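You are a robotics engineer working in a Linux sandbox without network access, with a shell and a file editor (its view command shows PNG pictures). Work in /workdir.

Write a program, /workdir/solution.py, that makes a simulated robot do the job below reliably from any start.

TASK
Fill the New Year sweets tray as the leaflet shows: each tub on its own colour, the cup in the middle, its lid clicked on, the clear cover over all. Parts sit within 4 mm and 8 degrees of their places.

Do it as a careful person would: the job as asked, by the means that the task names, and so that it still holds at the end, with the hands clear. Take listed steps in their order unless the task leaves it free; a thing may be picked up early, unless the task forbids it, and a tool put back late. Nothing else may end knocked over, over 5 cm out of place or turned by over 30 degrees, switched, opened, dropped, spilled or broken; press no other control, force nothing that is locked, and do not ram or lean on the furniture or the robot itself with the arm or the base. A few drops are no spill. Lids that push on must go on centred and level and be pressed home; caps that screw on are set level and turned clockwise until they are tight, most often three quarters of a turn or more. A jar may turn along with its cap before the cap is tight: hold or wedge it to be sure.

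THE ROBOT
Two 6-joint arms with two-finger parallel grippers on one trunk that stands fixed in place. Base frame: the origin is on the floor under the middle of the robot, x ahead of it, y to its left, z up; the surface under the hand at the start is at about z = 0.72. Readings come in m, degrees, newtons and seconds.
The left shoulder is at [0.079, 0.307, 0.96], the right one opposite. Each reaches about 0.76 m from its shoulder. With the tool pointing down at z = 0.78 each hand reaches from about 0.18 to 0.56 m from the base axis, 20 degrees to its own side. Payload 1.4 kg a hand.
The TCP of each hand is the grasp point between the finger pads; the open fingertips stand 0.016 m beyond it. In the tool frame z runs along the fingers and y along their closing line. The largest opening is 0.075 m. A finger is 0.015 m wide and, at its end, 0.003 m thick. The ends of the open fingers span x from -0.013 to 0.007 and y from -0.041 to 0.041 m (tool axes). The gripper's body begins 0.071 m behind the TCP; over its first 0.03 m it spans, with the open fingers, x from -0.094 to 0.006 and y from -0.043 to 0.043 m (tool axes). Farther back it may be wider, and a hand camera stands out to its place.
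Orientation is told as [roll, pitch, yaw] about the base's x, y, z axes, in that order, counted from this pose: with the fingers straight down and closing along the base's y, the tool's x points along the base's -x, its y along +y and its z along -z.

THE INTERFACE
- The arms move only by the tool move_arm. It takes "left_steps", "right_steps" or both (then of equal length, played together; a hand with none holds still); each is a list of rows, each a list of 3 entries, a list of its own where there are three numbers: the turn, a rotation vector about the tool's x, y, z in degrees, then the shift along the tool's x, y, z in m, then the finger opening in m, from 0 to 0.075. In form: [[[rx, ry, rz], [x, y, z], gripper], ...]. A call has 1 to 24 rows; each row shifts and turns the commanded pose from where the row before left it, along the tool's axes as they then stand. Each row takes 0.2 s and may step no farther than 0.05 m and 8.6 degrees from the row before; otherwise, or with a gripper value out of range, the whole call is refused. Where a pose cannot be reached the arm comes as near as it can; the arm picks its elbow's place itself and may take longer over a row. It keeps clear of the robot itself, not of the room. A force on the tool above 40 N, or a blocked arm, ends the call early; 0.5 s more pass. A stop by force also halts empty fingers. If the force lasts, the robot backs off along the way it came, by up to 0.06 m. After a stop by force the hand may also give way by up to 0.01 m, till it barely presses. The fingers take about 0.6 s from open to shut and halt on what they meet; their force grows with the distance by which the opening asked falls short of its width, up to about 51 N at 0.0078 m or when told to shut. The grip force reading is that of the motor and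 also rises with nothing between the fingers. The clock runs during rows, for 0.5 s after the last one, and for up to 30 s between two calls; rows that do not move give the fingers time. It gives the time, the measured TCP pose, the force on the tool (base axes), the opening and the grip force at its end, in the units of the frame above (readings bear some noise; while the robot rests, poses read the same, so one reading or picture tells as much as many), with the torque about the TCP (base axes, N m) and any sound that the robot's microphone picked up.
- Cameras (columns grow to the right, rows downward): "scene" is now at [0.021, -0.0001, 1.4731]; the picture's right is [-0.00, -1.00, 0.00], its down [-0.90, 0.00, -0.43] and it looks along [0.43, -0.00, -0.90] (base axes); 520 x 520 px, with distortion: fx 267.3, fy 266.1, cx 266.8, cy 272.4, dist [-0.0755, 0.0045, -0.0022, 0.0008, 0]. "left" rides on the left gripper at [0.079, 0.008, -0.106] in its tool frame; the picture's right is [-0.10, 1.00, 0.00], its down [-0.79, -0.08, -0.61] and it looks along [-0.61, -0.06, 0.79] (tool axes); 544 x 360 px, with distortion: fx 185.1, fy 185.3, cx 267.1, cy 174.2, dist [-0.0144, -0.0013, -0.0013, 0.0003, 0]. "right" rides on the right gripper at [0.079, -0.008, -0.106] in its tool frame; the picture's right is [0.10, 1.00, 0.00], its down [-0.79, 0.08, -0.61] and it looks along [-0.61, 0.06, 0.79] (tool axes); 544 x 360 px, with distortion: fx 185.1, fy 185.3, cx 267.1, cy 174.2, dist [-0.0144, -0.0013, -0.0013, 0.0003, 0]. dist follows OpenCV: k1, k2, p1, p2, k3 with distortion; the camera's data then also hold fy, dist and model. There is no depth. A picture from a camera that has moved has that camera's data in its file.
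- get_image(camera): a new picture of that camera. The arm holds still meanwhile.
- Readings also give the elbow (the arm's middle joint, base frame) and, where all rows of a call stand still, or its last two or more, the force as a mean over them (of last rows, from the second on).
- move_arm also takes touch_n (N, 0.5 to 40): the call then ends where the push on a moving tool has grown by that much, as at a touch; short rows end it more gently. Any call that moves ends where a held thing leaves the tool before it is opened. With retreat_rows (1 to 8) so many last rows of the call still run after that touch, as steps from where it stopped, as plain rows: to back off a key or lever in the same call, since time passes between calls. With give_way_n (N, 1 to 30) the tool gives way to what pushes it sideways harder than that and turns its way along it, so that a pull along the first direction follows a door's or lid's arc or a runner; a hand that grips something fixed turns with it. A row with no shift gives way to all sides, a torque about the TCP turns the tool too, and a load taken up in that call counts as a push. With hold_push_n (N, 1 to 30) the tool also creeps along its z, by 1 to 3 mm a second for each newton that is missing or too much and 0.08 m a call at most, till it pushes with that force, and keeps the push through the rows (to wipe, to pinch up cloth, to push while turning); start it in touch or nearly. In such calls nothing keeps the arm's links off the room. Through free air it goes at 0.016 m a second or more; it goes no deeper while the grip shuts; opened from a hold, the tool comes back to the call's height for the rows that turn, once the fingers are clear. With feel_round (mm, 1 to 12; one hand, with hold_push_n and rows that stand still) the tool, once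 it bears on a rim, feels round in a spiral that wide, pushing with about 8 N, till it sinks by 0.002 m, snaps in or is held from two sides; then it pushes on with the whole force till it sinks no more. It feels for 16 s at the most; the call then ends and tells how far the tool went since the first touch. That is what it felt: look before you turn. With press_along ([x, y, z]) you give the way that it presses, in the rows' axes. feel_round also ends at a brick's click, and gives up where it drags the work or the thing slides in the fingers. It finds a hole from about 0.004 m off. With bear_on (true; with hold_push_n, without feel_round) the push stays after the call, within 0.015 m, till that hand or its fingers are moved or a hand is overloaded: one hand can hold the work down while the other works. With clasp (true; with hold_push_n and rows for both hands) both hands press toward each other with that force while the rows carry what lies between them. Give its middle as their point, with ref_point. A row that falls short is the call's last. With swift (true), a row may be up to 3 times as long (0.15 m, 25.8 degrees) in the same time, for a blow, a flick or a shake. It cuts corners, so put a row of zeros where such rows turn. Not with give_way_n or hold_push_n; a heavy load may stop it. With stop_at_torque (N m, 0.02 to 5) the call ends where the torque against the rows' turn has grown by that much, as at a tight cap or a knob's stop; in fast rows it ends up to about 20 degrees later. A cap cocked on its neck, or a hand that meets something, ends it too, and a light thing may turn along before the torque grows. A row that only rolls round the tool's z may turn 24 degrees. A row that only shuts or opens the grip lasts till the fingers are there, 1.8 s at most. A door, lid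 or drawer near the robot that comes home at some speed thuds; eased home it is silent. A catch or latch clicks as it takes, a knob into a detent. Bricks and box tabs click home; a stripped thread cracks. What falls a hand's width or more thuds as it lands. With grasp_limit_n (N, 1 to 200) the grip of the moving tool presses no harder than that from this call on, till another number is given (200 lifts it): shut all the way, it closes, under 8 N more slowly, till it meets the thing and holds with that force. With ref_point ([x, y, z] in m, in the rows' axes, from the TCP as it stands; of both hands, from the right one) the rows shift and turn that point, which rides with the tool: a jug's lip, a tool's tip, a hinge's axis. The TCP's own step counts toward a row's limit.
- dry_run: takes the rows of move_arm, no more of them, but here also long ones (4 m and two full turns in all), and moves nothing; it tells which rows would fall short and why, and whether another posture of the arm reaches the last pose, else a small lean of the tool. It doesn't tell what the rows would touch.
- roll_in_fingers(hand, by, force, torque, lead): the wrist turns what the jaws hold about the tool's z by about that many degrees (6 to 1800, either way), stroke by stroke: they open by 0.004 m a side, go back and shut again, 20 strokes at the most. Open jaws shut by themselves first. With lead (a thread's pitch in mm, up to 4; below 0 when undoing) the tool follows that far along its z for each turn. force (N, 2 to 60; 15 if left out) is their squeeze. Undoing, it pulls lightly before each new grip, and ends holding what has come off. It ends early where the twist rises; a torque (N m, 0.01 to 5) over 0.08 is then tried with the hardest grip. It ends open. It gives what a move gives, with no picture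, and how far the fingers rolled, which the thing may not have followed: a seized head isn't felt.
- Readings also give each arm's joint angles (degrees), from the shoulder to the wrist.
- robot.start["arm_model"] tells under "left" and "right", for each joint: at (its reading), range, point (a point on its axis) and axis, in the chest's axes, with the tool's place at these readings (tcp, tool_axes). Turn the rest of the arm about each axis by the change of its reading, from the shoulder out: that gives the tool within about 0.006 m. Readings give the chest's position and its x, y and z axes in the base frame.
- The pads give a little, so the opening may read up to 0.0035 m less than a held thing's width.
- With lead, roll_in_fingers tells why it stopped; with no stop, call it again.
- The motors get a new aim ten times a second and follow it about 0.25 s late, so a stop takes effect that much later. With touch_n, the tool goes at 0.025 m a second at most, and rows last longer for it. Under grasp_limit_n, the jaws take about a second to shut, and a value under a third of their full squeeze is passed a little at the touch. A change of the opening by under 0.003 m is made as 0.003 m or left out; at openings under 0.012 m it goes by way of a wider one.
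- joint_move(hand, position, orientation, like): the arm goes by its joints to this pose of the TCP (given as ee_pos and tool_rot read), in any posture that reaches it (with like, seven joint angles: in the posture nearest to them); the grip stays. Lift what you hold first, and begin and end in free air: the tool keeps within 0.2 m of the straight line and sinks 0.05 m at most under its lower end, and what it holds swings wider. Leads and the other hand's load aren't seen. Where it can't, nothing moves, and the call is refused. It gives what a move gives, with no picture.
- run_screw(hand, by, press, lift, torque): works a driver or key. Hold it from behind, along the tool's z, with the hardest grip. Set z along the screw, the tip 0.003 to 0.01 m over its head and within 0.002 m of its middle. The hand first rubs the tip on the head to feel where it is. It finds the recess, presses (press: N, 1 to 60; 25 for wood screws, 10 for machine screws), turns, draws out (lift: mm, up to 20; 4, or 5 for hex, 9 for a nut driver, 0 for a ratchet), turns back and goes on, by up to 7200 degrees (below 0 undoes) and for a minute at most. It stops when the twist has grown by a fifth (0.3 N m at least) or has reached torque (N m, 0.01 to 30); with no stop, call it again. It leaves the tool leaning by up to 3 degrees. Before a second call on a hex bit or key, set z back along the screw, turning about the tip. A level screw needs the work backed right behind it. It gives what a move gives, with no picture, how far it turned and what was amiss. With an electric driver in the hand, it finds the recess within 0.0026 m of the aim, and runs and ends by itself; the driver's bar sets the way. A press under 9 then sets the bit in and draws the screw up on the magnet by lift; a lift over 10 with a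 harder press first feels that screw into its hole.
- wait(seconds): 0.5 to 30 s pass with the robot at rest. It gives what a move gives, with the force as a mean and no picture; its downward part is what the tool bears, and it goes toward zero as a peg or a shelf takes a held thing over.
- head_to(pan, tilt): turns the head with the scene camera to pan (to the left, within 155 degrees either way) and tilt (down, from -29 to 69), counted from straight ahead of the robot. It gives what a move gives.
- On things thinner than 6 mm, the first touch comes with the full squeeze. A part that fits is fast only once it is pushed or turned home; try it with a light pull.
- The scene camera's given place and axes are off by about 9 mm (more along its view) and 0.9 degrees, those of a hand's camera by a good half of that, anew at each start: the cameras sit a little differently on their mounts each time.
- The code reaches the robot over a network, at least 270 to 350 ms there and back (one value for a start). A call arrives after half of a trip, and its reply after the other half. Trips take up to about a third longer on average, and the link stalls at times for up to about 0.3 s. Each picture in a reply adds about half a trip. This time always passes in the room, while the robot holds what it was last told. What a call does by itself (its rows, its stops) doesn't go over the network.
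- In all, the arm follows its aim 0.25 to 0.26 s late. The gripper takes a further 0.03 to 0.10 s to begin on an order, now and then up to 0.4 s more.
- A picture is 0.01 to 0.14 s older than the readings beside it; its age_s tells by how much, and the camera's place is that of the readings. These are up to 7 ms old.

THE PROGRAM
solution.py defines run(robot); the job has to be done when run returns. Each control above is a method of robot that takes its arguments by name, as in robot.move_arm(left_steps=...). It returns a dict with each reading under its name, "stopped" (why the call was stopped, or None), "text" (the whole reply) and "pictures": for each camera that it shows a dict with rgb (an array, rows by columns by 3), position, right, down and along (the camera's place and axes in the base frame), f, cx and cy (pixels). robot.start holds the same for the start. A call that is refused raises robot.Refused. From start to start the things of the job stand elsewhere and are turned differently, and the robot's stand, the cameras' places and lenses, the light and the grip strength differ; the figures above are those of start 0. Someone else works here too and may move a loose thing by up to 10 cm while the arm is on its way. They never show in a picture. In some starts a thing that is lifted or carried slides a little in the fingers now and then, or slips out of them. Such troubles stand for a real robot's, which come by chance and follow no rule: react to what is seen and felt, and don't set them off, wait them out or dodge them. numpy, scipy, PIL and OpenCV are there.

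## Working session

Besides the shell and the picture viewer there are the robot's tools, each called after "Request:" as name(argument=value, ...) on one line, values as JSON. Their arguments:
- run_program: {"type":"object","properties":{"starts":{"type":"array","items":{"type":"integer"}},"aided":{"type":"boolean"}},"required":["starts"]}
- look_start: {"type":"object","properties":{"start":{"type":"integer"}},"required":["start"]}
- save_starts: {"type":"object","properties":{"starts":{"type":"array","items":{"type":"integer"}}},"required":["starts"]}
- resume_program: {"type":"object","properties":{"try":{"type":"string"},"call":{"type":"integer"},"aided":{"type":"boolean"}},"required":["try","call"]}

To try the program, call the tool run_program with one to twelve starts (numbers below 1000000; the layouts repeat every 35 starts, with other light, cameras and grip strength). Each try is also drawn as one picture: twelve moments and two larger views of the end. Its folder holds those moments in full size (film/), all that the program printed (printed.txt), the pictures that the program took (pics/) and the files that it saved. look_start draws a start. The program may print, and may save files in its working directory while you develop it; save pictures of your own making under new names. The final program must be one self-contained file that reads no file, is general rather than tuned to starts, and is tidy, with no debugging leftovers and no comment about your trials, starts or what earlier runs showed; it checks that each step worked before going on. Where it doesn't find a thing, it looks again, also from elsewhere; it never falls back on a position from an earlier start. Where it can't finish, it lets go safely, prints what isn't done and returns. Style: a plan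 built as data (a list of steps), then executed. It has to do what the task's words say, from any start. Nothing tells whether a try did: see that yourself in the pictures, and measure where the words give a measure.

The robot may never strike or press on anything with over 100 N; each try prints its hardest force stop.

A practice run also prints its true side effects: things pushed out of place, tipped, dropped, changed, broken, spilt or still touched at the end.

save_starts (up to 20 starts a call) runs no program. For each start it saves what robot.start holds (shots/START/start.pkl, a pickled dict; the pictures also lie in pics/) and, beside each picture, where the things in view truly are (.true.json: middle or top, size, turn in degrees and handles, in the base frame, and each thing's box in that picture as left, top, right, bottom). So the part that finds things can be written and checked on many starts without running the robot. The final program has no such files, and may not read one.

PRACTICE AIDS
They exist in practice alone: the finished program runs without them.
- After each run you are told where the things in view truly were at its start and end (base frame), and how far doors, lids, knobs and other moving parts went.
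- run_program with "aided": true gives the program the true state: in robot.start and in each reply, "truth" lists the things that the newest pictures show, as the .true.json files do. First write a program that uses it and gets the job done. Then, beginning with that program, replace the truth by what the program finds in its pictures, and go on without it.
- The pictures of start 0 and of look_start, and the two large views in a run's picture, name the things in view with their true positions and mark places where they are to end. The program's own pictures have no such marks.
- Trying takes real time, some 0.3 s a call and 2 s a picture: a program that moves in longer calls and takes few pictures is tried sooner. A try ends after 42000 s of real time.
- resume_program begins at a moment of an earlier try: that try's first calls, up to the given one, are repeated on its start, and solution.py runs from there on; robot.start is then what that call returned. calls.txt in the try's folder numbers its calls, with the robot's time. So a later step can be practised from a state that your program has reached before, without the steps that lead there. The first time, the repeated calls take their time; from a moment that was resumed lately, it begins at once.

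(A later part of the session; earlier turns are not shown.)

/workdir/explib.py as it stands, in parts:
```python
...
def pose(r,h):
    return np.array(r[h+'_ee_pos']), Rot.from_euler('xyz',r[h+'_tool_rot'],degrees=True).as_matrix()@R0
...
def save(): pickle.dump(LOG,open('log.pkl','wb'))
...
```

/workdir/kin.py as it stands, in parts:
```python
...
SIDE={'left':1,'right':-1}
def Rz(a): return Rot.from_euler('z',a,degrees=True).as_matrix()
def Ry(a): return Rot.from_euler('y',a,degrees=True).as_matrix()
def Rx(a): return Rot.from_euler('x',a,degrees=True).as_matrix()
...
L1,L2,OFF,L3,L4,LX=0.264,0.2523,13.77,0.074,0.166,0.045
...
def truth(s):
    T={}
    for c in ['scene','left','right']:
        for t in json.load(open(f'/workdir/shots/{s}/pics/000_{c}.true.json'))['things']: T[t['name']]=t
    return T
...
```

View /workdir/v/a.png

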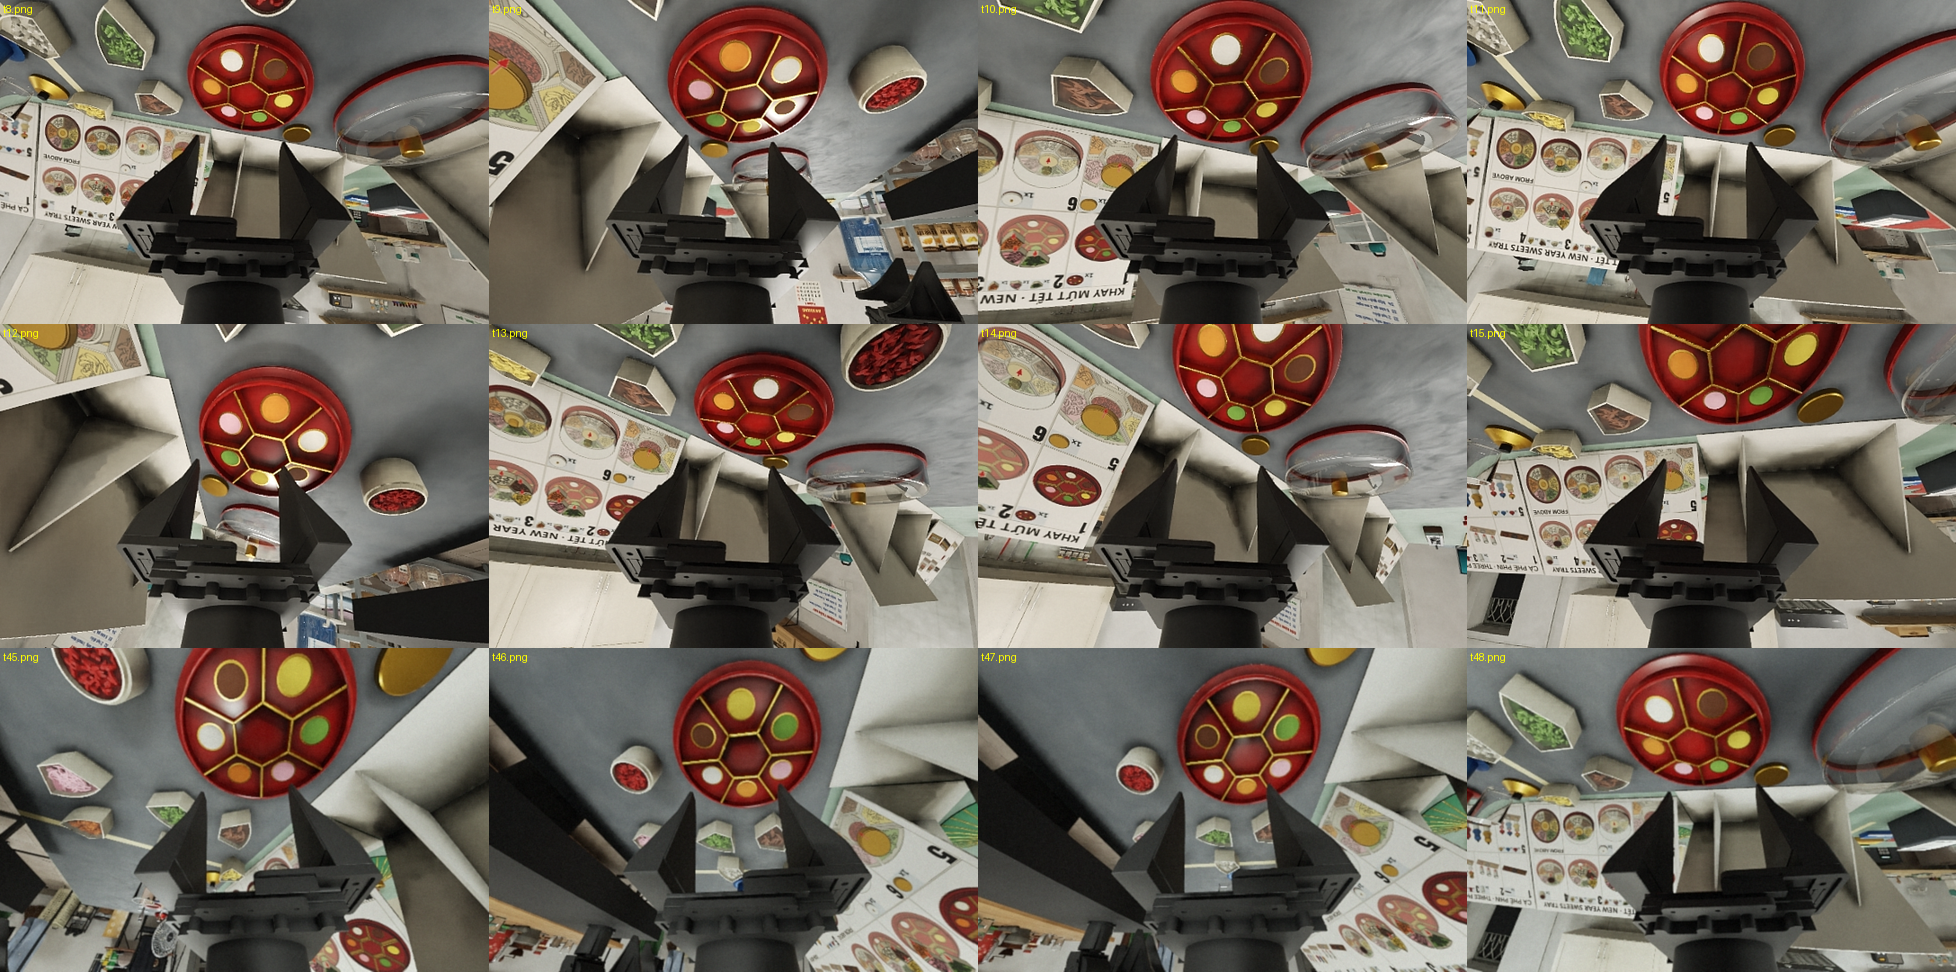

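```bash
cd /workdir; cat > vis0.py <<'E'
import numpy as np, cv2, pickle
from scipy.spatial.transform import Rotation as Rot
from scipy.ndimage import map_coordinates
from scipy.optimize import least_squares
from PIL import Image
class Cam:
    def __init__(s,pic):
        s.pic=pic; s.rgb=pic['rgb']; s.R=np.array([pic['right'],pic['down'],pic['along']]).T; s.R=Rot.from_matrix(s.R).as_matrix(); s.p=np.array(pic['position'],float)
        s.R0,s.p0=s.R.copy(),s.p.copy()
    def px(s,X,R=None,p=None):
        R=s.R if R is None else R; p=s.p if p is None else p
        c=(X-p)@R; return s.pxc(c)
    def pxc(s,c):
        z=np.maximum(c[...,2],1e-3); x=c[...,0]/z;y=c[...,1]/z; r=x*x+y*y; k=s.pic['dist']
        f=1+k[0]*r+k[1]*r*r
        return np.stack([s.pic['f']*(x*f+2*k[2]*x*y+k[3]*(r+2*x*x))+s.pic['cx'],s.pic['fy']*(y*f+k[2]*(r+2*y*y)+2*k[3]*x*y)+s.pic['cy']],-1)
    def rayc(s,uv):
        K=np.array([[s.pic['f'],0,s.pic['cx']],[0,s.pic['fy'],s.pic['cy']],[0,0,1]])
        n=cv2.undistortPoints(np.array(uv,float).reshape(-1,1,2),K,np.array(s.pic['dist'],float)).reshape(-1,2)
        return np.c_[n,np.ones(len(n))]
    def hit(s,uv,z):
        d=s.rayc(uv)@s.R.T; return s.p+d*((z-s.p[2])/d[:,2])[:,None]
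    def top(s,c,half,z,res,img=None):
        g=np.arange(-half,half+1e-9,res); X=np.stack(np.broadcast_arrays(c[0]-g[:,None],c[1]-g[None,:],z),-1)
        uv=s.px(X).astype(np.float32); return cv2.remap(s.rgb if img is None else img,uv[...,0],uv[...,1],cv2.INTER_CUBIC)
def samp(img,uv): return map_coordinates(img,[uv[...,1],uv[...,0]],order=1,mode='nearest')
E
cat > cal1.py <<'E'
from vis0 import *
L=pickle.load(open('runs/005_start1/log.pkl','rb'))
C=np.array([0.46,0.08,0])
ang=np.radians([30,-30,-90,-150,150,90])
out={}
for i,e in enumerate(L):
    if e['tag']!='tray': continue
    c=Cam(e['pic']); f=c.rgb.astype(np.float32)
    red=((f[...,0]>1.9*f[...,1])&(f[...,0]>1.9*f[...,2])&(f[...,0]>25)).astype(np.uint8)
    T=c.top(C,0.16,0.73,0.001,red*255)>128
    n,lab,st,cen=cv2.connectedComponentsWithStats(cv2.morphologyEx(T.astype(np.uint8),cv2.MORPH_CLOSE,np.ones((7,7))))
    k=1+np.argmax(st[1:,4]); pts=np.argwhere(lab==k)[:,::-1].astype(np.float32); (cx,cy),rad=cv2.minEnclosingCircle(pts)
    print(i,e['cam'],round(160-cy),round(160-cx),round(rad))
ims=[Cam(L[i]['pic']).top(C,0.125,0.728,0.0004) for i in (9,10,45)]
Image.fromarray(np.hstack(ims)).save('v/a.png')
E
python3 cal1.py | tr '\n' ';'
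```

```text
8 right 5 9 104;9 right 7 12 105;10 right 6 13 106;11 right 3 8 101;12 right 7 9 103;13 right 9 19 113;14 right 9 10 101;15 right 12 2 100;16 right 13 9 102;17 right 8 8 103;18 right 2 5 98;19 right 13 10 110;20 right 10 15 111;21 right 16 12 100;22 right 3 4 98;23 right 9 4 104;24 right 11 13 109;25 right 4 11 101;26 right 10 19 112;27 right 11 12 109;28 right 5 7 101;29 right 8 10 105;30 right 13 3 101;31 right 8 11 105;32 right 10 14 109;33 right 12 9 101;34 right 13 11 109;35 right 12 9 104;43 left -2 -4 101;44 left -3 -3 98;45 left 11 -14 98;46 left 11 -15 99;47 left 12 -17 102;48 left 17 -3 109;49 left 12 -7 108;50 left 15 -16 107;51 left 9 -17 97;52 left 17 -7 109;53 left 14 -10 104;54 left 8 -9 100;55 left 1 -1 98;56 left 6 -5 105;57 left 5 -2 103;58 left 6 -4 100;59 left 1 -4 100;60 left 16 -8 102;61 left 9 -7 102;62 left 21 -14 113;63 left 0 -4 102;64 left -5 -3 99;65 left 16 -6 107;66 left -3 -6 99;67 left 1 1 106;68 left 16 -7 104;69 left 7 -8 98;70 left 18 -10 111;
```

View /workdir/v/a.png

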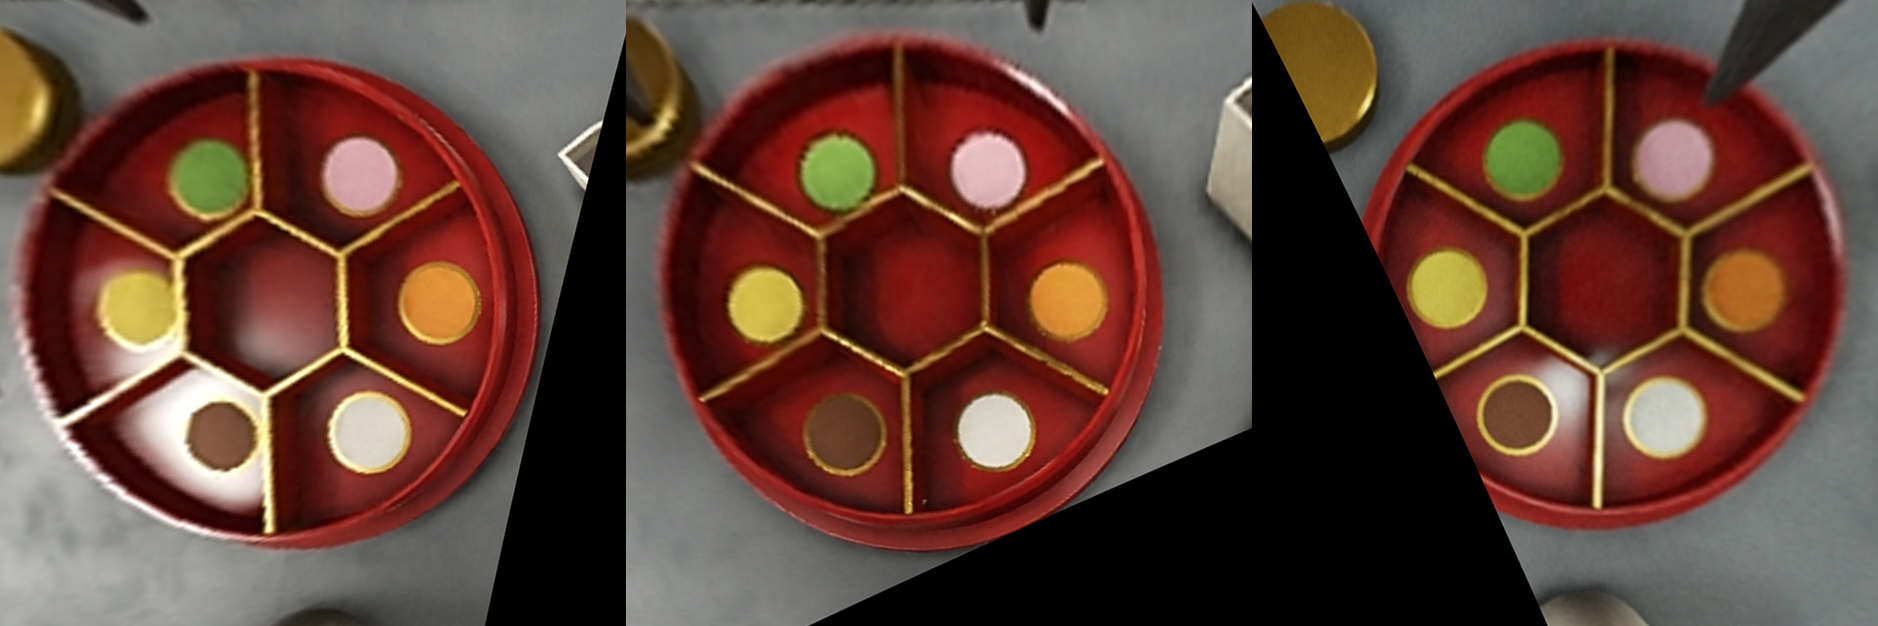

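```bash
cd /workdir; cat > cal2.py <<'E'
from vis0 import *
L=pickle.load(open('runs/005_start1/log.pkl','rb'))
C=np.array([0.46,0.08,0.72])
def ring(r,z,n=90,c=(0,0)):
    a=np.linspace(0,2*np.pi,n,endpoint=False); return np.c_[c[0]+r*np.cos(a),c[1]+r*np.sin(a),np.full(n,z)], np.c_[-np.sin(a),np.cos(a),0*a]
def model(g):
    Rh,zr,Rs,rs,zf,zfl,Rw,zw=g
    X=[];T=[];K=[]
    for k in range(6):
        a=np.radians(60*k);b=a+np.pi/3; u=np.array([np.cos(a),np.sin(a),0]);v=np.array([np.cos(b),np.sin(b),0])
        for t in np.linspace(0.044,0.084,12): X.append(u*t+[0,0,zr]);T.append(u);K.append(0)
        for t in np.linspace(0.15,0.85,8): X.append(Rh*(u+(v-u)*t)+[0,0,zr]);T.append(v-u);K.append(0)
        x,t=ring(rs,zf,24,Rs*np.array([np.cos(a+np.pi/6),np.sin(a+np.pi/6)]));X+=list(x);T+=list(t);K+=[1]*24
    for j,(r,z) in enumerate(((0.0995,0),(0.0995,zfl),(Rw,zw))):
        x,t=ring(r,z);X+=list(x);T+=list(t);K+=[2+j]*90
    return np.array(X)+C,np.array(T),np.array(K)
def measure(c,g,reach):
    X,T,K=model(g); uv=c.px(X); t=c.px(X+T*1e-4)-uv; t/=np.linalg.norm(t,axis=1)[:,None]; n=np.c_[-t[:,1],t[:,0]]
    out=c.px(X+np.cross(T,[0,0,1])*1e-4)-uv; n*=np.sign((out*n).sum(1))[:,None]
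    ok=(uv>6).all(1)&(uv[:,0]<538)&(uv[:,1]<354)
    idx=np.where(K>=2)[0]; h=cv2.convexHull(uv[idx].astype(np.float32),returnPoints=False).ravel(); m=K<2; m[idx[h]]=True; ok&=m
    s=np.arange(-reach,reach+.01,0.25); P=uv[:,None]+s[None,:,None]*n[:,None]; N=n[:,None]
    ridge=samp(c.gold,P)-np.maximum(samp(c.gold,P+3*N),samp(c.gold,P-3*N))*0.3-0.35*(samp(c.gold,P+3*N)+samp(c.gold,P-3*N))
    step=samp(c.G,P-N)-samp(c.G,P+N); sil=samp(c.red,P-N)-samp(c.red,P+N)
    resp=np.where((K==0)[:,None],ridge/12,np.where((K==1)[:,None],step/12,sil/12))
    j=resp.argmax(1); ok&=(resp.max(1)>1)&(j>0)&(j<len(s)-1)
    return ok,uv+s[j][:,None]*n,n
def apply(c,x): return Rot.from_rotvec(x[:3]).as_matrix()@c.R, c.p+x[3:]
def fitpose(c,g,reaches):
    for reach in reaches:
        ok,tg,n=measure(c,g,reach); X=model(g)[0]
        f=lambda x:((c.px(X[ok],*apply(c,x))-tg[ok])*n[ok]).sum(1)
        r=least_squares(f,np.zeros(6),loss='cauchy',f_scale=max(0.4,reach/5),x_scale=[1,1,1,.2,.2,.2]); c.R,c.p=apply(c,r.x)
    return ok.sum(),np.median(abs(r.fun))
g=np.array([0.036,0.012,0.06,0.0155,0.004,0.004,0.094,0.019])
cams=[]
for i,e in enumerate(L):
    if e['tag']!='tray': continue
    c=Cam(e['pic']); c.i=i; f=cv2.GaussianBlur(c.rgb.astype(np.float32),(0,0),0.7); c.gold=f[...,1]-f[...,2]; c.G=f[...,1]; c.red=f[...,0]-f[...,1]
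    red=((f[...,0]>1.9*f[...,1])&(f[...,0]>1.9*f[...,2])&(f[...,0]>25)).astype(np.uint8)
    X,T,K=model(g); G=cv2.GaussianBlur(c.gold,(0,0),1.5); G-=cv2.GaussianBlur(G,(0,0),4)
    best=max(((samp(G,c.px(X[K==0]+[dx,dy,0])).sum(),dx,dy) for dx in np.arange(-.03,.03,.002) for dy in np.arange(-.03,.03,.002)))
    c.p=c.p-[best[1],best[2],0]
    fitpose(c,g,(8,6,4,3)); cams.append(c)
for it in range(6):
    M=[measure(c,g,2.5) for c in cams]
    def f(x):
        X=model(x[:8])[0]
        return np.concatenate([((c.px(X[ok],*apply(c,x[8+6*k:14+6*k]))-tg[ok])*n[ok]).sum(1) for k,(c,(ok,tg,n)) in enumerate(zip(cams,M))])
    from scipy.sparse import lil_matrix
    S=lil_matrix((sum(m[0].sum() for m in M),8+6*len(cams)));o=0
    for k,m in enumerate(M): n=m[0].sum();S[o:o+n,:8]=1;S[o:o+n,8+6*k:14+6*k]=1;o+=n
    r=least_squares(f,np.r_[g,np.zeros(6*len(cams))],jac_sparsity=S,loss='cauchy',f_scale=0.5,x_scale='jac',max_nfev=25); g=r.x[:8]
    for k,c in enumerate(cams): c.R,c.p=apply(c,r.x[8+6*k:14+6*k])
    print(np.round(g*1000,2),np.median(abs(r.fun)))
res={}
for c in cams:
    n,m=fitpose(c,g,(4,2.5,2)); res[c.i]=(c.R,c.p,n,m)
    print(c.i,n,round(m,2),np.round((c.p-c.p0)*1000,1),np.round(np.degrees(Rot.from_matrix(c.R@c.R0.T).as_rotvec()),1))
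pickle.dump((g,res),open('cal2.pkl','wb'))
ims=[]
for c in (cams[1],cams[2],cams[30]):
    im=cv2.resize(c.rgb,None,fx=3.5,fy=3.5,interpolation=cv2.INTER_CUBIC); uv=c.px(model(g)[0])
    for u in uv: cv2.circle(im,tuple(np.round((u+.5)*3.5-.5).astype(int)),1,(0,255,255),-1)
    x=int(uv[:,0].mean()*3.5); ims.append(im[:620,x-330:x+330])
Image.fromarray(np.hstack(ims)).save('v/a.png')
E
time python3 cal2.py
```

```text
[35.65 13.71 60.48 15.55  3.54  1.11 93.4  15.48] 0.3324935656362468
[35.61 14.01 60.83 15.84  3.08  1.22 92.3  15.56] 0.33610481446860313
[35.58 14.04 60.83 15.92  2.89  1.63 91.55 16.04] 0.2925144141518075
[35.56 14.08 60.8  15.95  2.83  1.87 91.09 16.36] 0.2709625274026972
[35.55 14.12 60.77 15.96  2.81  2.02 90.78 16.54] 0.263097731733963
[35.54 14.15 60.75 15.97  2.79  2.14 90.6  16.66] 0.2574658838242741
8 346 0.25 [-6.9 -1.1 -6.4] [-0.7 -0.7 -1.4]
9 313 0.31 [ -4.2 -10.9  -2.9] [ 0.1  0.9 -1.4]
10 333 0.24 [-6.8 -5.6 -3.2] [-0.2 -0.1 -1.3]
11 344 0.25 [-6.7 -1.  -4.4] [-0.6 -0.6 -1.4]
12 314 0.27 [ -2.7 -11.4  -3.8] [ 0.5  1.  -1.1]
13 341 0.26 [-7.4 -7.1 -4.9] [-0.   0.  -0.9]
14 292 0.25 [-8.6 -6.6 -4.7] [ 0.2  0.  -0.8]
15 239 0.25 [-9.2 -1.2 -5.8] [-0.1 -0.8 -0.8]
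16 249 0.27 [-7.  -4.3 -6.3] [-0.  -0.6 -0.8]
17 333 0.25 [ -4.7 -10.9  -4. ] [ 0.3  1.  -1.1]
18 277 0.26 [-1.5  4.5 -0.1] [-1.5  0.4 -1.4]
19 313 0.41 [ -4.  -11.3  -4.1] [ 0.5  1.4 -1.2]
20 317 0.33 [ -5.7 -11.4  -4.6] [ 0.3  0.6 -1.3]
21 219 0.26 [-8.  -7.7 -5.9] [ 0.4 -0.4 -1.2]
22 303 0.25 [-3.9  4.1 -3.1] [-1.5 -0.2 -1.3]
23 315 0.26 [-6.   0.6 -8.2] [-0.9 -0.6 -1.3]
24 326 0.26 [-8.  -7.5 -5.1] [ 0.4  0.1 -0.7]
25 318 0.26 [ -0.7 -14.   -5.3] [ 0.4  1.4 -1.2]
26 318 0.28 [ -5.9 -10.3  -5.8] [ 0.2  0.2 -1. ]
27 312 0.26 [ -5.4 -10.2  -4.5] [ 0.4  1.  -1.1]
28 321 0.25 [-7.8 -2.8 -4.9] [-0.3 -0.6 -1.2]
29 325 0.26 [-6.5 -9.  -3.2] [ 0.2  0.2 -1.1]
30 229 0.26 [-6.5 -2.5 -5. ] [-0.1 -0.5 -1. ]
31 322 0.27 [ -5.1 -11.   -4.4] [ 0.3  0.9 -1.2]
32 308 0.27 [-6.9 -9.9 -4.5] [ 0.2  0.6 -1.1]
33 252 0.25 [-7.3 -6.  -4.9] [ 0.1 -0.4 -1.1]
34 323 0.26 [-8.1 -7.3 -5.5] [ 0.4  0.2 -0.7]
35 297 0.26 [-7.1 -4.5 -4.8] [-0.2 -0.4 -1.1]
43 331 0.25 [ 3.5 -4.1 -5.6] [1.8 0.2 0.7]
44 327 0.26 [ 6.5 -5.6 -5.9] [2.1 0.8 0.5]
45 321 0.25 [-7.8  7.6  1.9] [1.3 1.2 1. ]
46 355 0.25 [-3.9 11.4  0.4] [1.1 2.  0.8]
47 348 0.25 [-5.  12.  -0.6] [1.1 1.8 0.8]
48 343 0.25 [-6.1 -2.  -3. ] [0.9 1.3 0.5]
49 342 0.25 [-3.2 -1.3 -3.4] [1.4 1.1 0.7]
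50 347 0.26 [-7.5  8.6 -0.7] [1.1 2.2 0.7]
51 349 0.25 [-1.1 11.1  1.2] [1.7 1.6 1. ]
52 341 0.26 [-7.2 -0.4 -1.5] [1.  1.6 0.7]
53 354 0.25 [-7.4  2.8 -0.1] [1.1 1.5 1.1]
54 354 0.24 [-6.4 -1.  -1.1] [1.7 0.7 0.9]
55 293 0.25 [ 3.3 -7.3 -4.6] [2.1 0.7 0.6]
56 342 0.25 [-1.8 -2.6 -5.7] [1.8 0.4 0.8]
57 327 0.25 [-1.  -4.5 -5. ] [1.9 0.6 0.6]
58 352 0.25 [-2.6 -4.5 -1.4] [1.5 0.8 0.8]
59 344 0.25 [ 0.6 -4.8 -3.5] [1.6 0.4 0.8]
60 350 0.25 [-8.3  2.7  0.5] [1.3 1.4 0.8]
61 345 0.25 [-5.4 -0.8 -1.6] [1.3 0.8 1. ]
62 337 0.26 [-9.1  4.2 -2. ] [0.9 2.  0.8]
63 341 0.25 [ 3.9 -2.7 -4.2] [1.6 0.8 0.8]
64 302 0.25 [ 7.8 -6.  -5.8] [2.1 0.5 0.5]
65 347 0.25 [-6.3 -1.1 -1.6] [0.8 1.6 0.7]
66 328 0.25 [ 9.5 -3.5 -3.7] [1.8 1.4 0.8]
67 335 0.25 [ 1.9 -3.5 -5.6] [2.  0.5 0.8]
68 346 0.24 [-7.   2.4  1. ] [0.9 1.9 0.8]
69 340 0.25 [-6.4  1.   1.2] [1.4 0.6 0.9]
70 339 0.25 [-7.   0.2 -3.1] [1.1 1.4 0.6]
real	0m21.909s
user	0m33.233s
sys	0m0.424s
```

View /workdir/v/a.png

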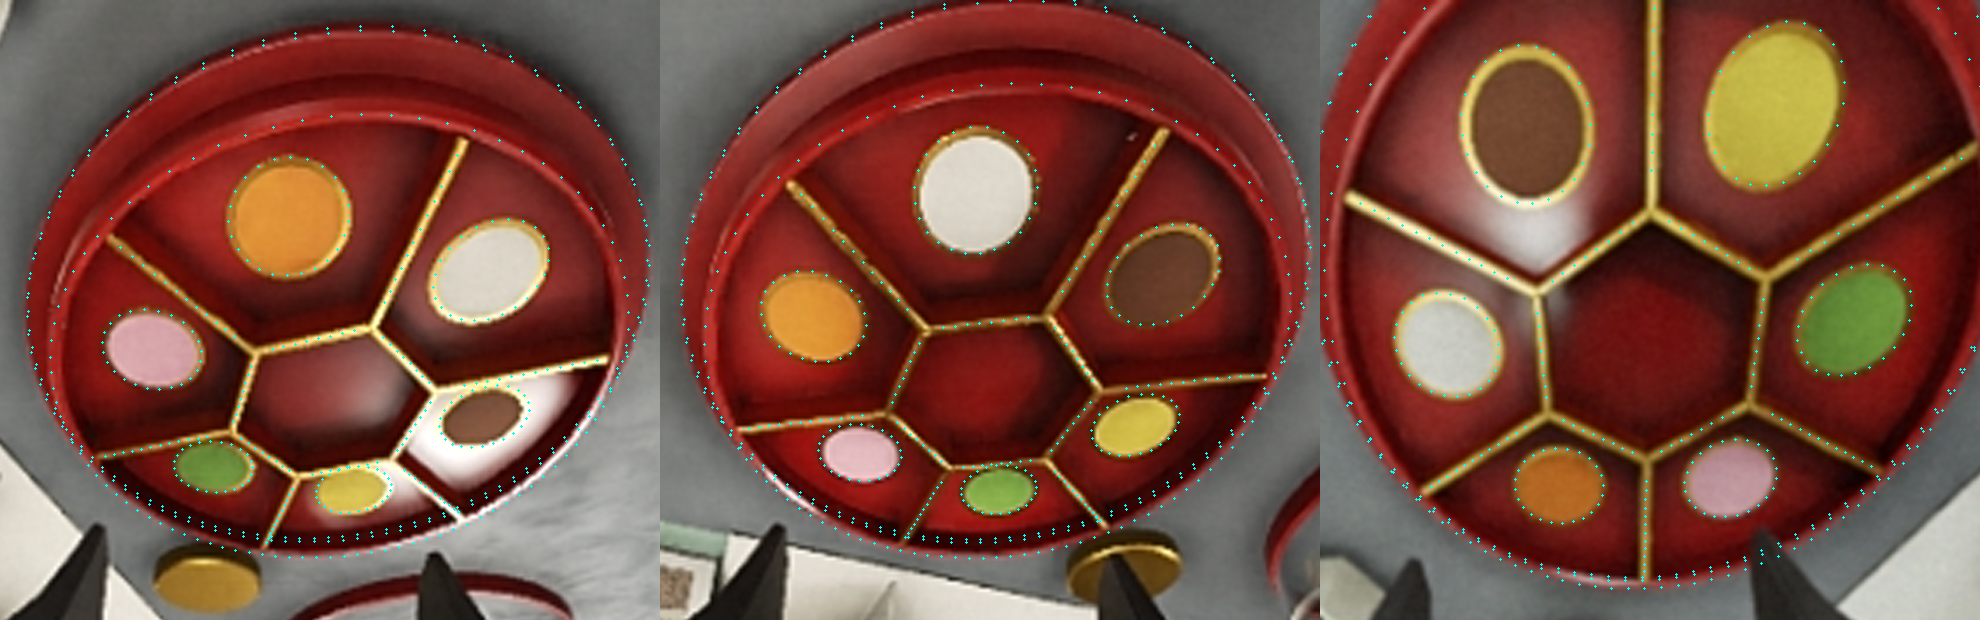

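```bash
cd /workdir; cat >> kin.py <<'E'
def fk(h,q):
    s=-SIDE[h]; q=np.array(q,float)
    if len(q)==7: q=q[[0,1,3,4,5,6]]
    A=Rz(s*q[0]); P=[np.array([0.06,0.3*SIDE[h],0.96])]; AX=[np.array([0,0,s*1.])]
    p=P[0]+A@[0.02,0,0]; P.append(p); AX.append(A[:,1]); A=A@Ry(q[1])
    p=p+A@[0,0,L1]; P.append(p); AX.append(A[:,1]); A=A@Ry(q[2])
    p=p+A@Ry(-OFF)@[0,0,L2]; P.append(p); AX.append(A[:,1]); A=A@Ry(q[3])
    p=p+A@[0,0,L3]; P.append(p); AX.append(s*A[:,0]); A=A@Rx(s*(q[4]-90))
    P.append(p); AX.append(s*A[:,2]); A=A@Rz(s*q[5])
    return p+A@[LX,0,L4],A,np.array(P),np.array(AX)
E
cat > cal3.py <<'E'
from vis0 import *
from explib import pose
from kin import *
L=pickle.load(open('runs/005_start1/log.pkl','rb')); g,res=pickle.load(open('cal2.pkl','rb'))
for h in ('right','left'):
    I=[i for i in res if L[i]['cam']==h]
    Q=np.array([L[i]['reading'][h+'_joint angles'] for i in I])[:,[0,1,3,4,5,6]]
    e=[(fk(h,q)[0]-pose(L[i]['reading'],h)[0]) for q,i in zip(Q,I)]; print('fk',np.round(np.mean(e,0)*1e3,1),np.round(np.std(e,0)*1e3,1))
    M=[]
    for i in I:
        p,R=pose(L[i]['reading'],h); c=Cam(L[i]['pic']); M.append(np.r_[R.T@(c.p-p),Rot.from_matrix(R.T@c.R).as_euler('xyz',degrees=True)])
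    print('mount',np.round(np.mean(M,0),4),np.round(np.std(M,0),4))
    dirs=np.sign(np.diff(Q,axis=0,prepend=Q[:1]))
    def pred(x,k,mode):
        i=I[k]; c=Cam(L[i]['pic']); p,R,P,AX=fk(h,Q[k])
        com=[(P[1]+P[2])/2,(P[2]+P[3])/2,P[4],p-0.09*R[:,2]-0.04*R[:,0]];ms=[1.2,1.0,0.7,0.7];first=[1,2,4,5]
        tau=np.array([sum(m*np.cross(cm-P[j],[0,0,-9.8])@AX[j] for cm,m,f in zip(com,ms,first) if f>=j) for j in range(6)])
        dq=x[:6].copy()
        if mode>=1: dq+=x[13:19]*tau
        if mode>=2: dq+=x[19:25]*dirs[k]
        if mode>=3: dq+=x[25:31]*np.tanh(tau/0.1)
        p2,R2,_,_=fk(h,Q[k]+dq)
        Rc=R2@Rot.from_rotvec(np.radians(x[6:9])).as_matrix()@R.T@c.R; pc=p2+R2@(R.T@(c.p-p)+x[9:12]*1e-3)
        C=np.array([0.46,0.08,0.72]); Rt,pt=res[i][:2]; pt=C+(pt-C)*(1+x[12]*0.01)+[0,0,0.0023]
        C=C+[0,0,.01]
        return np.r_[(pc+Rc@Rt.T@(C-pt)-C)*1e3,np.degrees(Rot.from_matrix(Rc@Rt.T).as_rotvec())*3]
    for mode in range(4):
        pr=np.r_[[1/2]*6,[1/.6]*3,[1/4]*3,1,[1/.3]*6,[1/.3]*6,[1/.3]*6]*0.5
        r=least_squares(lambda x:np.concatenate([pred(x,k,mode) for k in range(len(I))]+[x*pr]),np.zeros(31))
        E=r.fun[:6*len(I)].reshape(-1,6); print(h,mode,'rms mm',np.round(E[:,:3].std(0),2),'deg',np.round(E[:,3:].std(0)/3,2)); print('   off',np.round(r.x[:6],2),'mount',np.round(r.x[6:12],2),'scale',round(r.x[12],2),'sag',np.round(r.x[13:19],2),'bl',np.round(r.x[19:25],2),'gs',np.round(r.x[25:],2))
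E
python3 cal3.py
```

```text
fk [-0.6 -0.4 -0.2] [0.4 0.7 0.3]
mount [ 8.06000e-02 -8.00000e-03 -1.06700e-01 -3.77717e+01 -6.13000e-02
  8.44507e+01] [0.0002 0.0002 0.0002 0.0337 0.0455 0.0323]
right 0 rms mm [0.86 0.81 0.64] deg [0.17 0.17 0.18]
   off [-0.39  0.19  0.33  0.46  0.19  0.82] mount [-0.15 -0.96  0.06  7.11 -0.75 -4.71] scale 0.45 sag [0. 0. 0. 0. 0. 0.] bl [0. 0. 0. 0. 0. 0.] gs [0. 0. 0. 0. 0. 0.]
right 1 rms mm [0.84 0.81 0.65] deg [0.17 0.16 0.18]
   off [-0.39  0.62  0.47  0.47  0.18  0.81] mount [-0.14 -0.99  0.07  7.15 -0.76 -4.93] scale 0.43 sag [ 0.   -0.03 -0.05  0.03 -0.04  0.03] bl [0. 0. 0. 0. 0. 0.] gs [0. 0. 0. 0. 0. 0.]
right 2 rms mm [0.45 0.41 0.59] deg [0.17 0.15 0.17]
   off [-0.4   0.69 -0.06  0.5   0.21  0.79] mount [-0.15 -0.99  0.08  7.22 -0.65 -5.94] scale 0.31 sag [-0.   -0.02  0.03 -0.13  0.13  0.  ] bl [-0.11 -0.02  0.02 -0.    0.02 -0.09] gs [0. 0. 0. 0. 0. 0.]
right 3 rms mm [0.45 0.41 0.6 ] deg [0.17 0.15 0.16]
   off [-0.4   0.6  -0.05  0.52  0.21  0.79] mount [-0.14 -1.01  0.08  7.3  -0.64 -5.6 ] scale 0.31 sag [ 0.   -0.01  0.02 -0.08  0.02  0.  ] bl [-0.11 -0.02  0.02 -0.    0.02 -0.08] gs [ 0.    0.01 -0.    0.01  0.05  0.04]
fk [-0.6  0.1 -0. ] [0.5 0.7 0.3]
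mount [ 7.95000e-02  9.40000e-03 -1.06100e-01 -3.77792e+01 -9.50000e-03
  9.56465e+01] [0.0002 0.0002 0.0002 0.0304 0.0522 0.0367]
left 0 rms mm [1.38 1.25 0.94] deg [0.24 0.24 0.18]
   off [-0.48  0.88 -0.79  1.76  0.95  0.59] mount [ 0.41 -0.21  0.28  6.13 -5.26 -6.51] scale 1.47 sag [0. 0. 0. 0. 0. 0.] bl [0. 0. 0. 0. 0. 0.] gs [0. 0. 0. 0. 0. 0.]
left 1 rms mm [0.73 1.08 0.41] deg [0.22 0.17 0.18]
   off [-0.53  2.05 -1.77  2.17  0.81  0.53] mount [ 0.42 -0.36  0.26  6.64 -5.09 -4.72] scale 0.95 sag [ 0.   -0.09  0.06  0.59 -1.13  0.02] bl [0. 0. 0. 0. 0. 0.] gs [0. 0. 0. 0. 0. 0.]
left 2 rms mm [0.59 0.69 0.36] deg [0.22 0.16 0.13]
   off [-0.58  2.45 -2.42  1.93  0.83  0.49] mount [ 0.44 -0.41  0.25  5.92 -5.31 -5.38] scale 0.39 sag [-0.   -0.11  0.22  0.33 -0.76  0.01] bl [-0.15 -0.03 -0.02 -0.01 -0.02 -0.01] gs [0. 0. 0. 0. 0. 0.]
left 3 rms mm [0.31 0.64 0.36] deg [0.22 0.16 0.13]
   off [-0.6   2.53 -1.92  1.81  0.8   0.47] mount [ 0.43 -0.39  0.26  5.99 -5.34 -6.05] scale 0.45 sag [ 0.   -0.11  0.12 -0.04 -0.36  0.01] bl [-0.15 -0.04 -0.02  0.01 -0.05 -0.02] gs [ 0.    0.06 -0.04  0.21 -0.16  0.08]
```

```bash
cd /workdir; cat > cal4.py <<'E'
from vis0 import *
from explib import pose
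from kin import *
L=pickle.load(open('runs/005_start1/log.pkl','rb'))
MT={'right':[-0.14,-1.01,0.08,7.3,-0.64,-5.6],'left':[0.43,-0.39,0.26,5.99,-5.34,-6.05]}
ims=[]
for h in ('right','left'):
    E=[e for e in L if e['tag']=='open' and e['cam']==h][:6]
    B=np.radians(np.arange(26,66,0.1)); G=np.arange(-0.9,0.9,0.002); W=[]
    for e in E:
        c=Cam(e['pic']); p,R=pose(e['reading'],h); x=np.array(MT[h])
        Rc=Rot.from_rotvec(np.radians(x[:3])).as_matrix()@R.T@c.R; pc=R.T@(c.p-p)+x[3:]*1e-3
        D=np.stack(np.broadcast_arrays(-np.sin(B)[:,None],G[None],np.cos(B)[:,None]),-1)
        uv=c.pxc(D@Rc).astype(np.float32); W.append(cv2.remap(c.rgb,uv[...,0],uv[...,1],cv2.INTER_CUBIC))
    ops=np.array([e['reading'][h+'_opening'] for e in E]); print(h,pc)
    ims.append(np.hstack([W[0],W[3]]))
    for b in (33.5,34.5,36,38,40,42,44,46,48,50,52,54,56,58,60):
        row=int(round((b-26)/0.1)); o=[]
        for sg in (-1,1):
            for kind in ('out','in'):
                g=[];oo=[]
                for w,op in zip(W,ops):
                    v=w[row].max(1).astype(float); thr=np.percentile(v[300:600],3)+22
                    rho=(pc[0]+0.002-(b-33)*0.0004)/np.sin(np.radians(b)); j0=int(((sg*(op/2+0.001+(b-33)*0.0003)-pc[1])/rho+0.9)/0.002)
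                    if v[j0]>thr: continue
                    d=sg if kind=='out' else -sg; j=j0
                    while 0<j<len(v)-12 and v[j]<thr and abs(j-j0)<130: j+=d
                    if abs(j-j0)>=130 or (kind=='in' and op<0.02): continue
                    s=np.arange(j-5,j+6); gr=(v[s+2*d]-v[s-2*d]); 
                    if gr.max()<20: continue
                    g.append(G[s[gr.argmax()]]);oo.append(op)
                if len(g)>=3:
                    a=np.polyfit(sg*np.array(oo)/2,g,1); rho=1/a[0]; rs=np.std(np.polyval(a,sg*np.array(oo)/2)-g)*rho*1e3
                    o.append(f"{sg:+d}{kind} x{(pc[0]-rho*np.sin(np.radians(b)))*1e3:6.1f} y{sg*(a[1]*rho+pc[1])*1e3:5.1f} z{(pc[2]+rho*np.cos(np.radians(b)))*1e3:6.1f} ({rs:.1f})")
                else: o.append(' '*35)
        print(b,' | '.join(o))
Image.fromarray(np.clip(np.vstack(ims)*1.6,0,255).astype(np.uint8)).save('v/a.png')
E
python3 cal4.py
```

```text
right [ 0.08799034 -0.00859169 -0.11272413]
33.5 -1out x  14.3 y  3.4 z  -1.4 (0.2) |                                     |                                     |                                    
34.5 -1out x   9.2 y  4.3 z   1.8 (0.3) |                                     |                                     |                                    
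36 -1out x  13.5 y  5.2 z -10.3 (0.3) |                                     | +1out x   9.5 y  4.8 z  -4.7 (0.2) | +1in x  -6.4 y  1.0 z  17.2 (0.1)
38 -1out x  12.3 y  6.6 z -15.9 (0.4) |                                     | +1out x   8.9 y  6.3 z -11.5 (0.3) | +1in x  -9.1 y  0.6 z  11.5 (0.1)
40 -1out x  10.5 y  9.3 z -20.4 (0.2) |                                     | +1out x   9.2 y  8.5 z -18.8 (0.3) | +1in x -16.4 y  1.5 z  11.7 (0.2)
42 -1out x  13.2 y 11.3 z -29.7 (0.4) | -1in x   9.3 y  1.6 z -25.3 (0.0) | +1out x   8.9 y 11.8 z -24.9 (0.2) | +1in x -16.6 y  0.6 z   3.5 (0.1)
44 -1out x   9.6 y 14.5 z -31.5 (0.3) | -1in x  10.0 y  1.9 z -31.9 (0.0) | +1out x   9.3 y 13.7 z -31.2 (0.3) | +1in x -21.1 y  1.1 z   0.2 (0.2)
46 -1out x  10.4 y 16.6 z -37.8 (0.3) | -1in x -41.8 y 11.3 z  12.6 (4.5) | +1out x   9.9 y 15.7 z -37.3 (0.2) | +1in x -23.5 y  1.1 z  -5.0 (0.1)
48 -1out x   9.7 y 19.1 z -42.2 (0.1) | -1in x -50.0 y 13.5 z  11.5 (5.2) | +1out x  10.1 y 17.7 z -42.6 (0.3) | +1in x -28.7 y  1.4 z  -7.7 (0.5)
50 -1out x  10.4 y 20.8 z -47.7 (0.3) | -1in x -59.4 y 15.6 z  10.9 (5.9) | +1out x   9.0 y 20.7 z -46.4 (0.7) | +1in x -30.3 y  1.5 z -13.5 (0.1)
52 -1out x   9.6 y 22.7 z -51.5 (0.4) | -1in x-103.7 y 21.9 z  37.1 (4.7) | +1out x   9.7 y 22.2 z -51.6 (0.3) |                                    
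54 -1out x   7.3 y 24.7 z -54.1 (0.1) | -1in x-119.4 y 24.8 z  37.9 (5.4) | +1out x  10.5 y 23.3 z -56.4 (0.3) | +1in x -41.7 y  3.1 z -18.5 (0.3)
56 -1out x   6.8 y 25.0 z -57.9 (0.0) |                                     | +1out x   7.4 y 25.6 z -58.4 (0.1) | +1in x -42.2 y  2.2 z -24.9 (0.0)
58 -1out x   6.8 y 25.0 z -62.0 (0.1) |                                     |                                     |                                    
60 -1out x   7.7 y 24.6 z -66.4 (0.3) |                                     |                                     |                                    
left [ 0.08541001  0.0040125  -0.11234484]
33.5                                     |                                     |                                     |                                    
34.5                                     |                                     | +1out x  10.1 y  3.5 z  -2.7 (0.7) | +1in x  -9.0 y  1.6 z  25.0 (0.5)
36                                     |                                     | +1out x   9.2 y  4.4 z  -7.5 (0.3) | +1in x  -4.7 y -0.3 z  11.7 (0.2)
38 -1out x  11.2 y  6.1 z -17.4 (0.3) |                                     | +1out x   8.6 y  5.9 z -14.0 (0.2) | +1in x -27.8 y  6.2 z  32.5 (1.9)
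40 -1out x  12.6 y  7.7 z -25.6 (0.3) |                                     | +1out x   9.6 y  8.0 z -22.0 (0.3) | +1in x -37.4 y  7.5 z  34.0 (0.7)
42 -1out x   7.1 y 11.7 z -25.4 (0.5) |                                     | +1out x   8.4 y 11.0 z -26.8 (0.3) | +1in x -47.2 y  8.9 z  34.9 (1.7)
44 -1out x  10.0 y 13.2 z -34.3 (0.5) |                                     | +1out x   9.8 y 12.9 z -34.1 (0.4) |                                    
46 -1out x   8.4 y 16.2 z -38.0 (0.6) |                                     | +1out x   9.5 y 15.3 z -39.1 (0.3) |                                    
48 -1out x   7.8 y 18.6 z -42.5 (0.5) |                                     | +1out x   9.6 y 17.5 z -44.1 (0.4) |                                    
50 -1out x   9.2 y 20.0 z -48.4 (0.5) |                                     | +1out x   9.8 y 19.1 z -48.9 (0.3) |                                    
52 -1out x  10.4 y 20.7 z -53.8 (0.4) |                                     | +1out x   8.4 y 22.0 z -52.2 (0.2) | +1in x -33.6 y  0.9 z -19.4 (0.0)
54 -1out x  10.0 y 23.0 z -57.5 (0.3) |                                     | +1out x   7.1 y 23.3 z -55.5 (0.1) | +1in x -37.5 y  1.8 z -23.0 (0.3)
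56 -1out x   9.2 y 24.1 z -61.0 (0.4) | -1in x-1212.5 y436.5 z 763.1 (52.2) | +1out x   6.9 y 23.8 z -59.4 (0.1) | +1in x -46.9 y  3.3 z -23.1 (0.2)
58 -1out x   9.4 y 24.1 z -64.8 (0.3) |                                     |                                     |                                    
60                                     |                                     | +1out x  10.5 y 21.4 z -69.1 (0.5) |                                    
```

View /workdir/v/a.png

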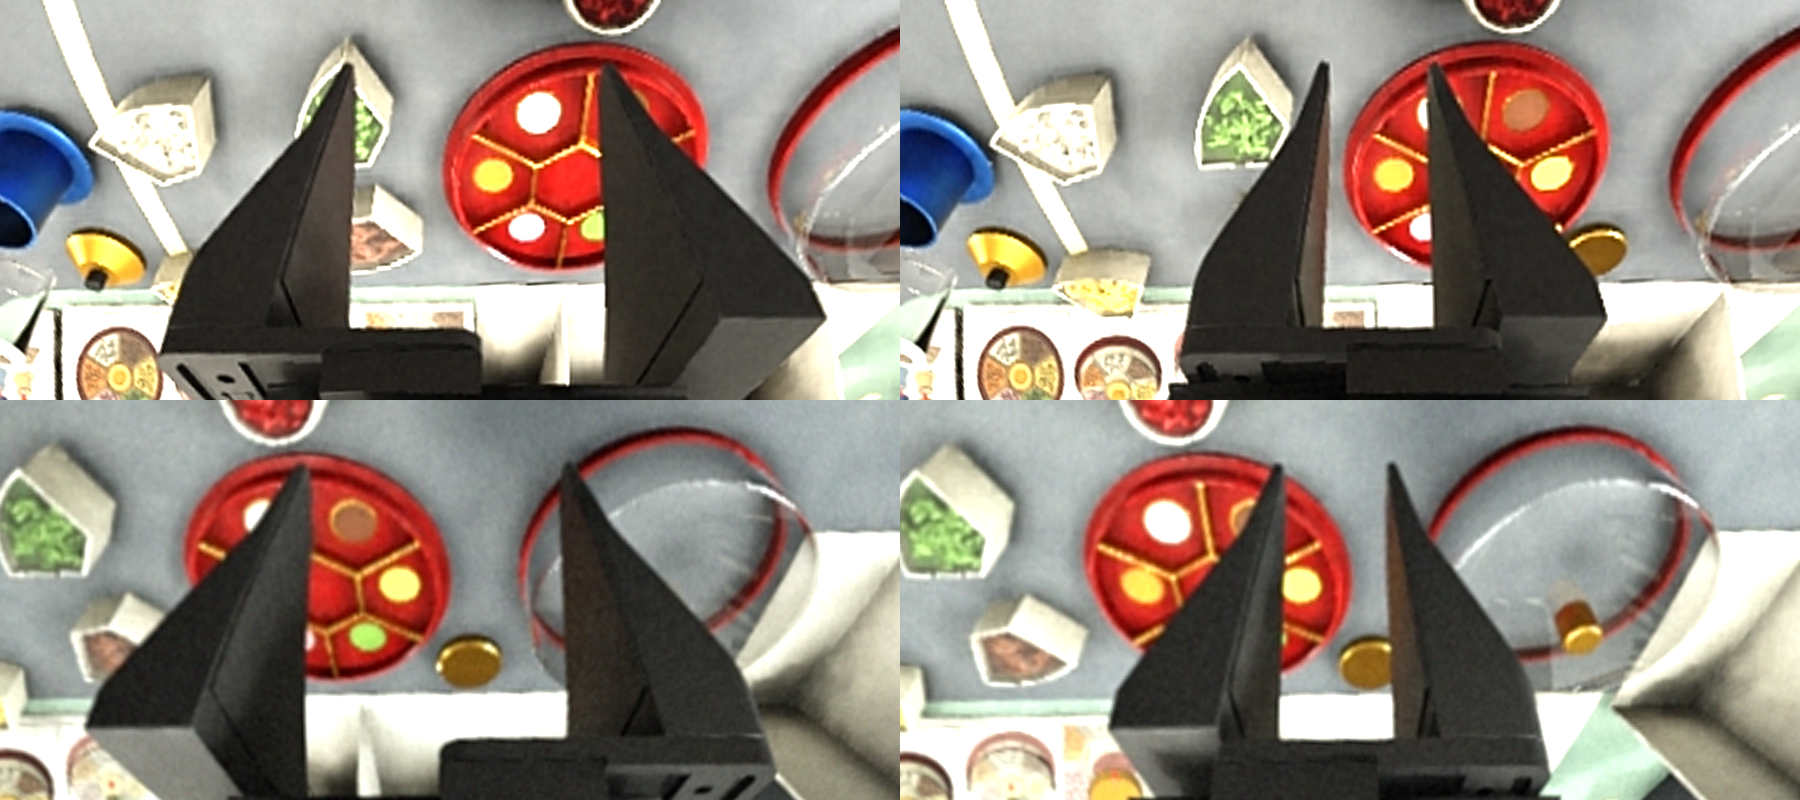

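```bash
cd /workdir; cat > cal5.py <<'E'
from vis0 import *
from kin import *
L=pickle.load(open('runs/005_start1/log.pkl','rb')); g,res=pickle.load(open('cal2.pkl','rb'))
T=truth(1); C=np.array([0.46,0.08,0.72]); cams={}
for i in res:
    c=Cam(L[i]['pic']); c.R=res[i][0]; c.p=C+(res[i][1]-C)*1.004+[0,0,0.0023]; cams[i]=c
def best(name,z,n,half):
    X=np.array(T[name]['centre'][:2]+[z]); o=[]
    for i,c in cams.items():
        uv=c.px(X+half*np.array([[1,1,0],[1,-1,0],[-1,1,0],[-1,-1,0]])*0.8)
        if (uv>0).all() and (uv[:,0]<544).all() and (uv[:,1]<330).all() and not(130<uv[:,0].mean()<400 and uv[:,1].mean()>150):
            d=c.p-X; o.append((np.linalg.norm(d)**2/d[2],i))
    return X,[i for _,i in sorted(o)[:n]]
rows=[]
for name,z,half in (('pumpkin seed tub',0.754,0.06),('candied tamarind tub',0.754,0.06),('melon seed cup',0.766,0.06),('gold cup lid',0.731,0.06)):
    X,I=best(name,z,4,half); ims=[]
    for i in I:
        im=cams[i].top(X,half,z,0.0003)
        for k in range(-5,6):
            for j in range(-5,6): cv2.circle(im,(200+round(k*100/3),200+round(j*100/3)),1,(0,255,255) if k or j else (255,0,255),-1)
        ims.append(im)
    print(name,I,[np.round(cams[i].p-X,3).tolist() for i in I]); rows.append(np.hstack(ims))
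Image.fromarray(np.vstack(rows)).save('v/a.png')
E
python3 cal5.py
```

```text
pumpkin seed tub [54, 49, 23, 70] [[-0.065, 0.168, 0.22], [-0.129, 0.159, 0.162], [-0.113, 0.202, 0.148], [-0.127, 0.222, 0.157]]
candied tamarind tub [57, 67, 10, 35] [[-0.178, 0.078, 0.159], [-0.185, 0.059, 0.146], [-0.177, 0.083, 0.147], [-0.155, 0.104, 0.121]]
melon seed cup [47, 46, 50, 25] [[0.129, 0.122, 0.184], [0.16, 0.105, 0.182], [0.122, 0.169, 0.154], [0.177, -0.154, 0.155]]
gold cup lid [69, 60, 68, 62] [[-0.167, -0.08, 0.206], [-0.19, -0.034, 0.227], [-0.195, 0.005, 0.235], [-0.208, 0.023, 0.165]]
```

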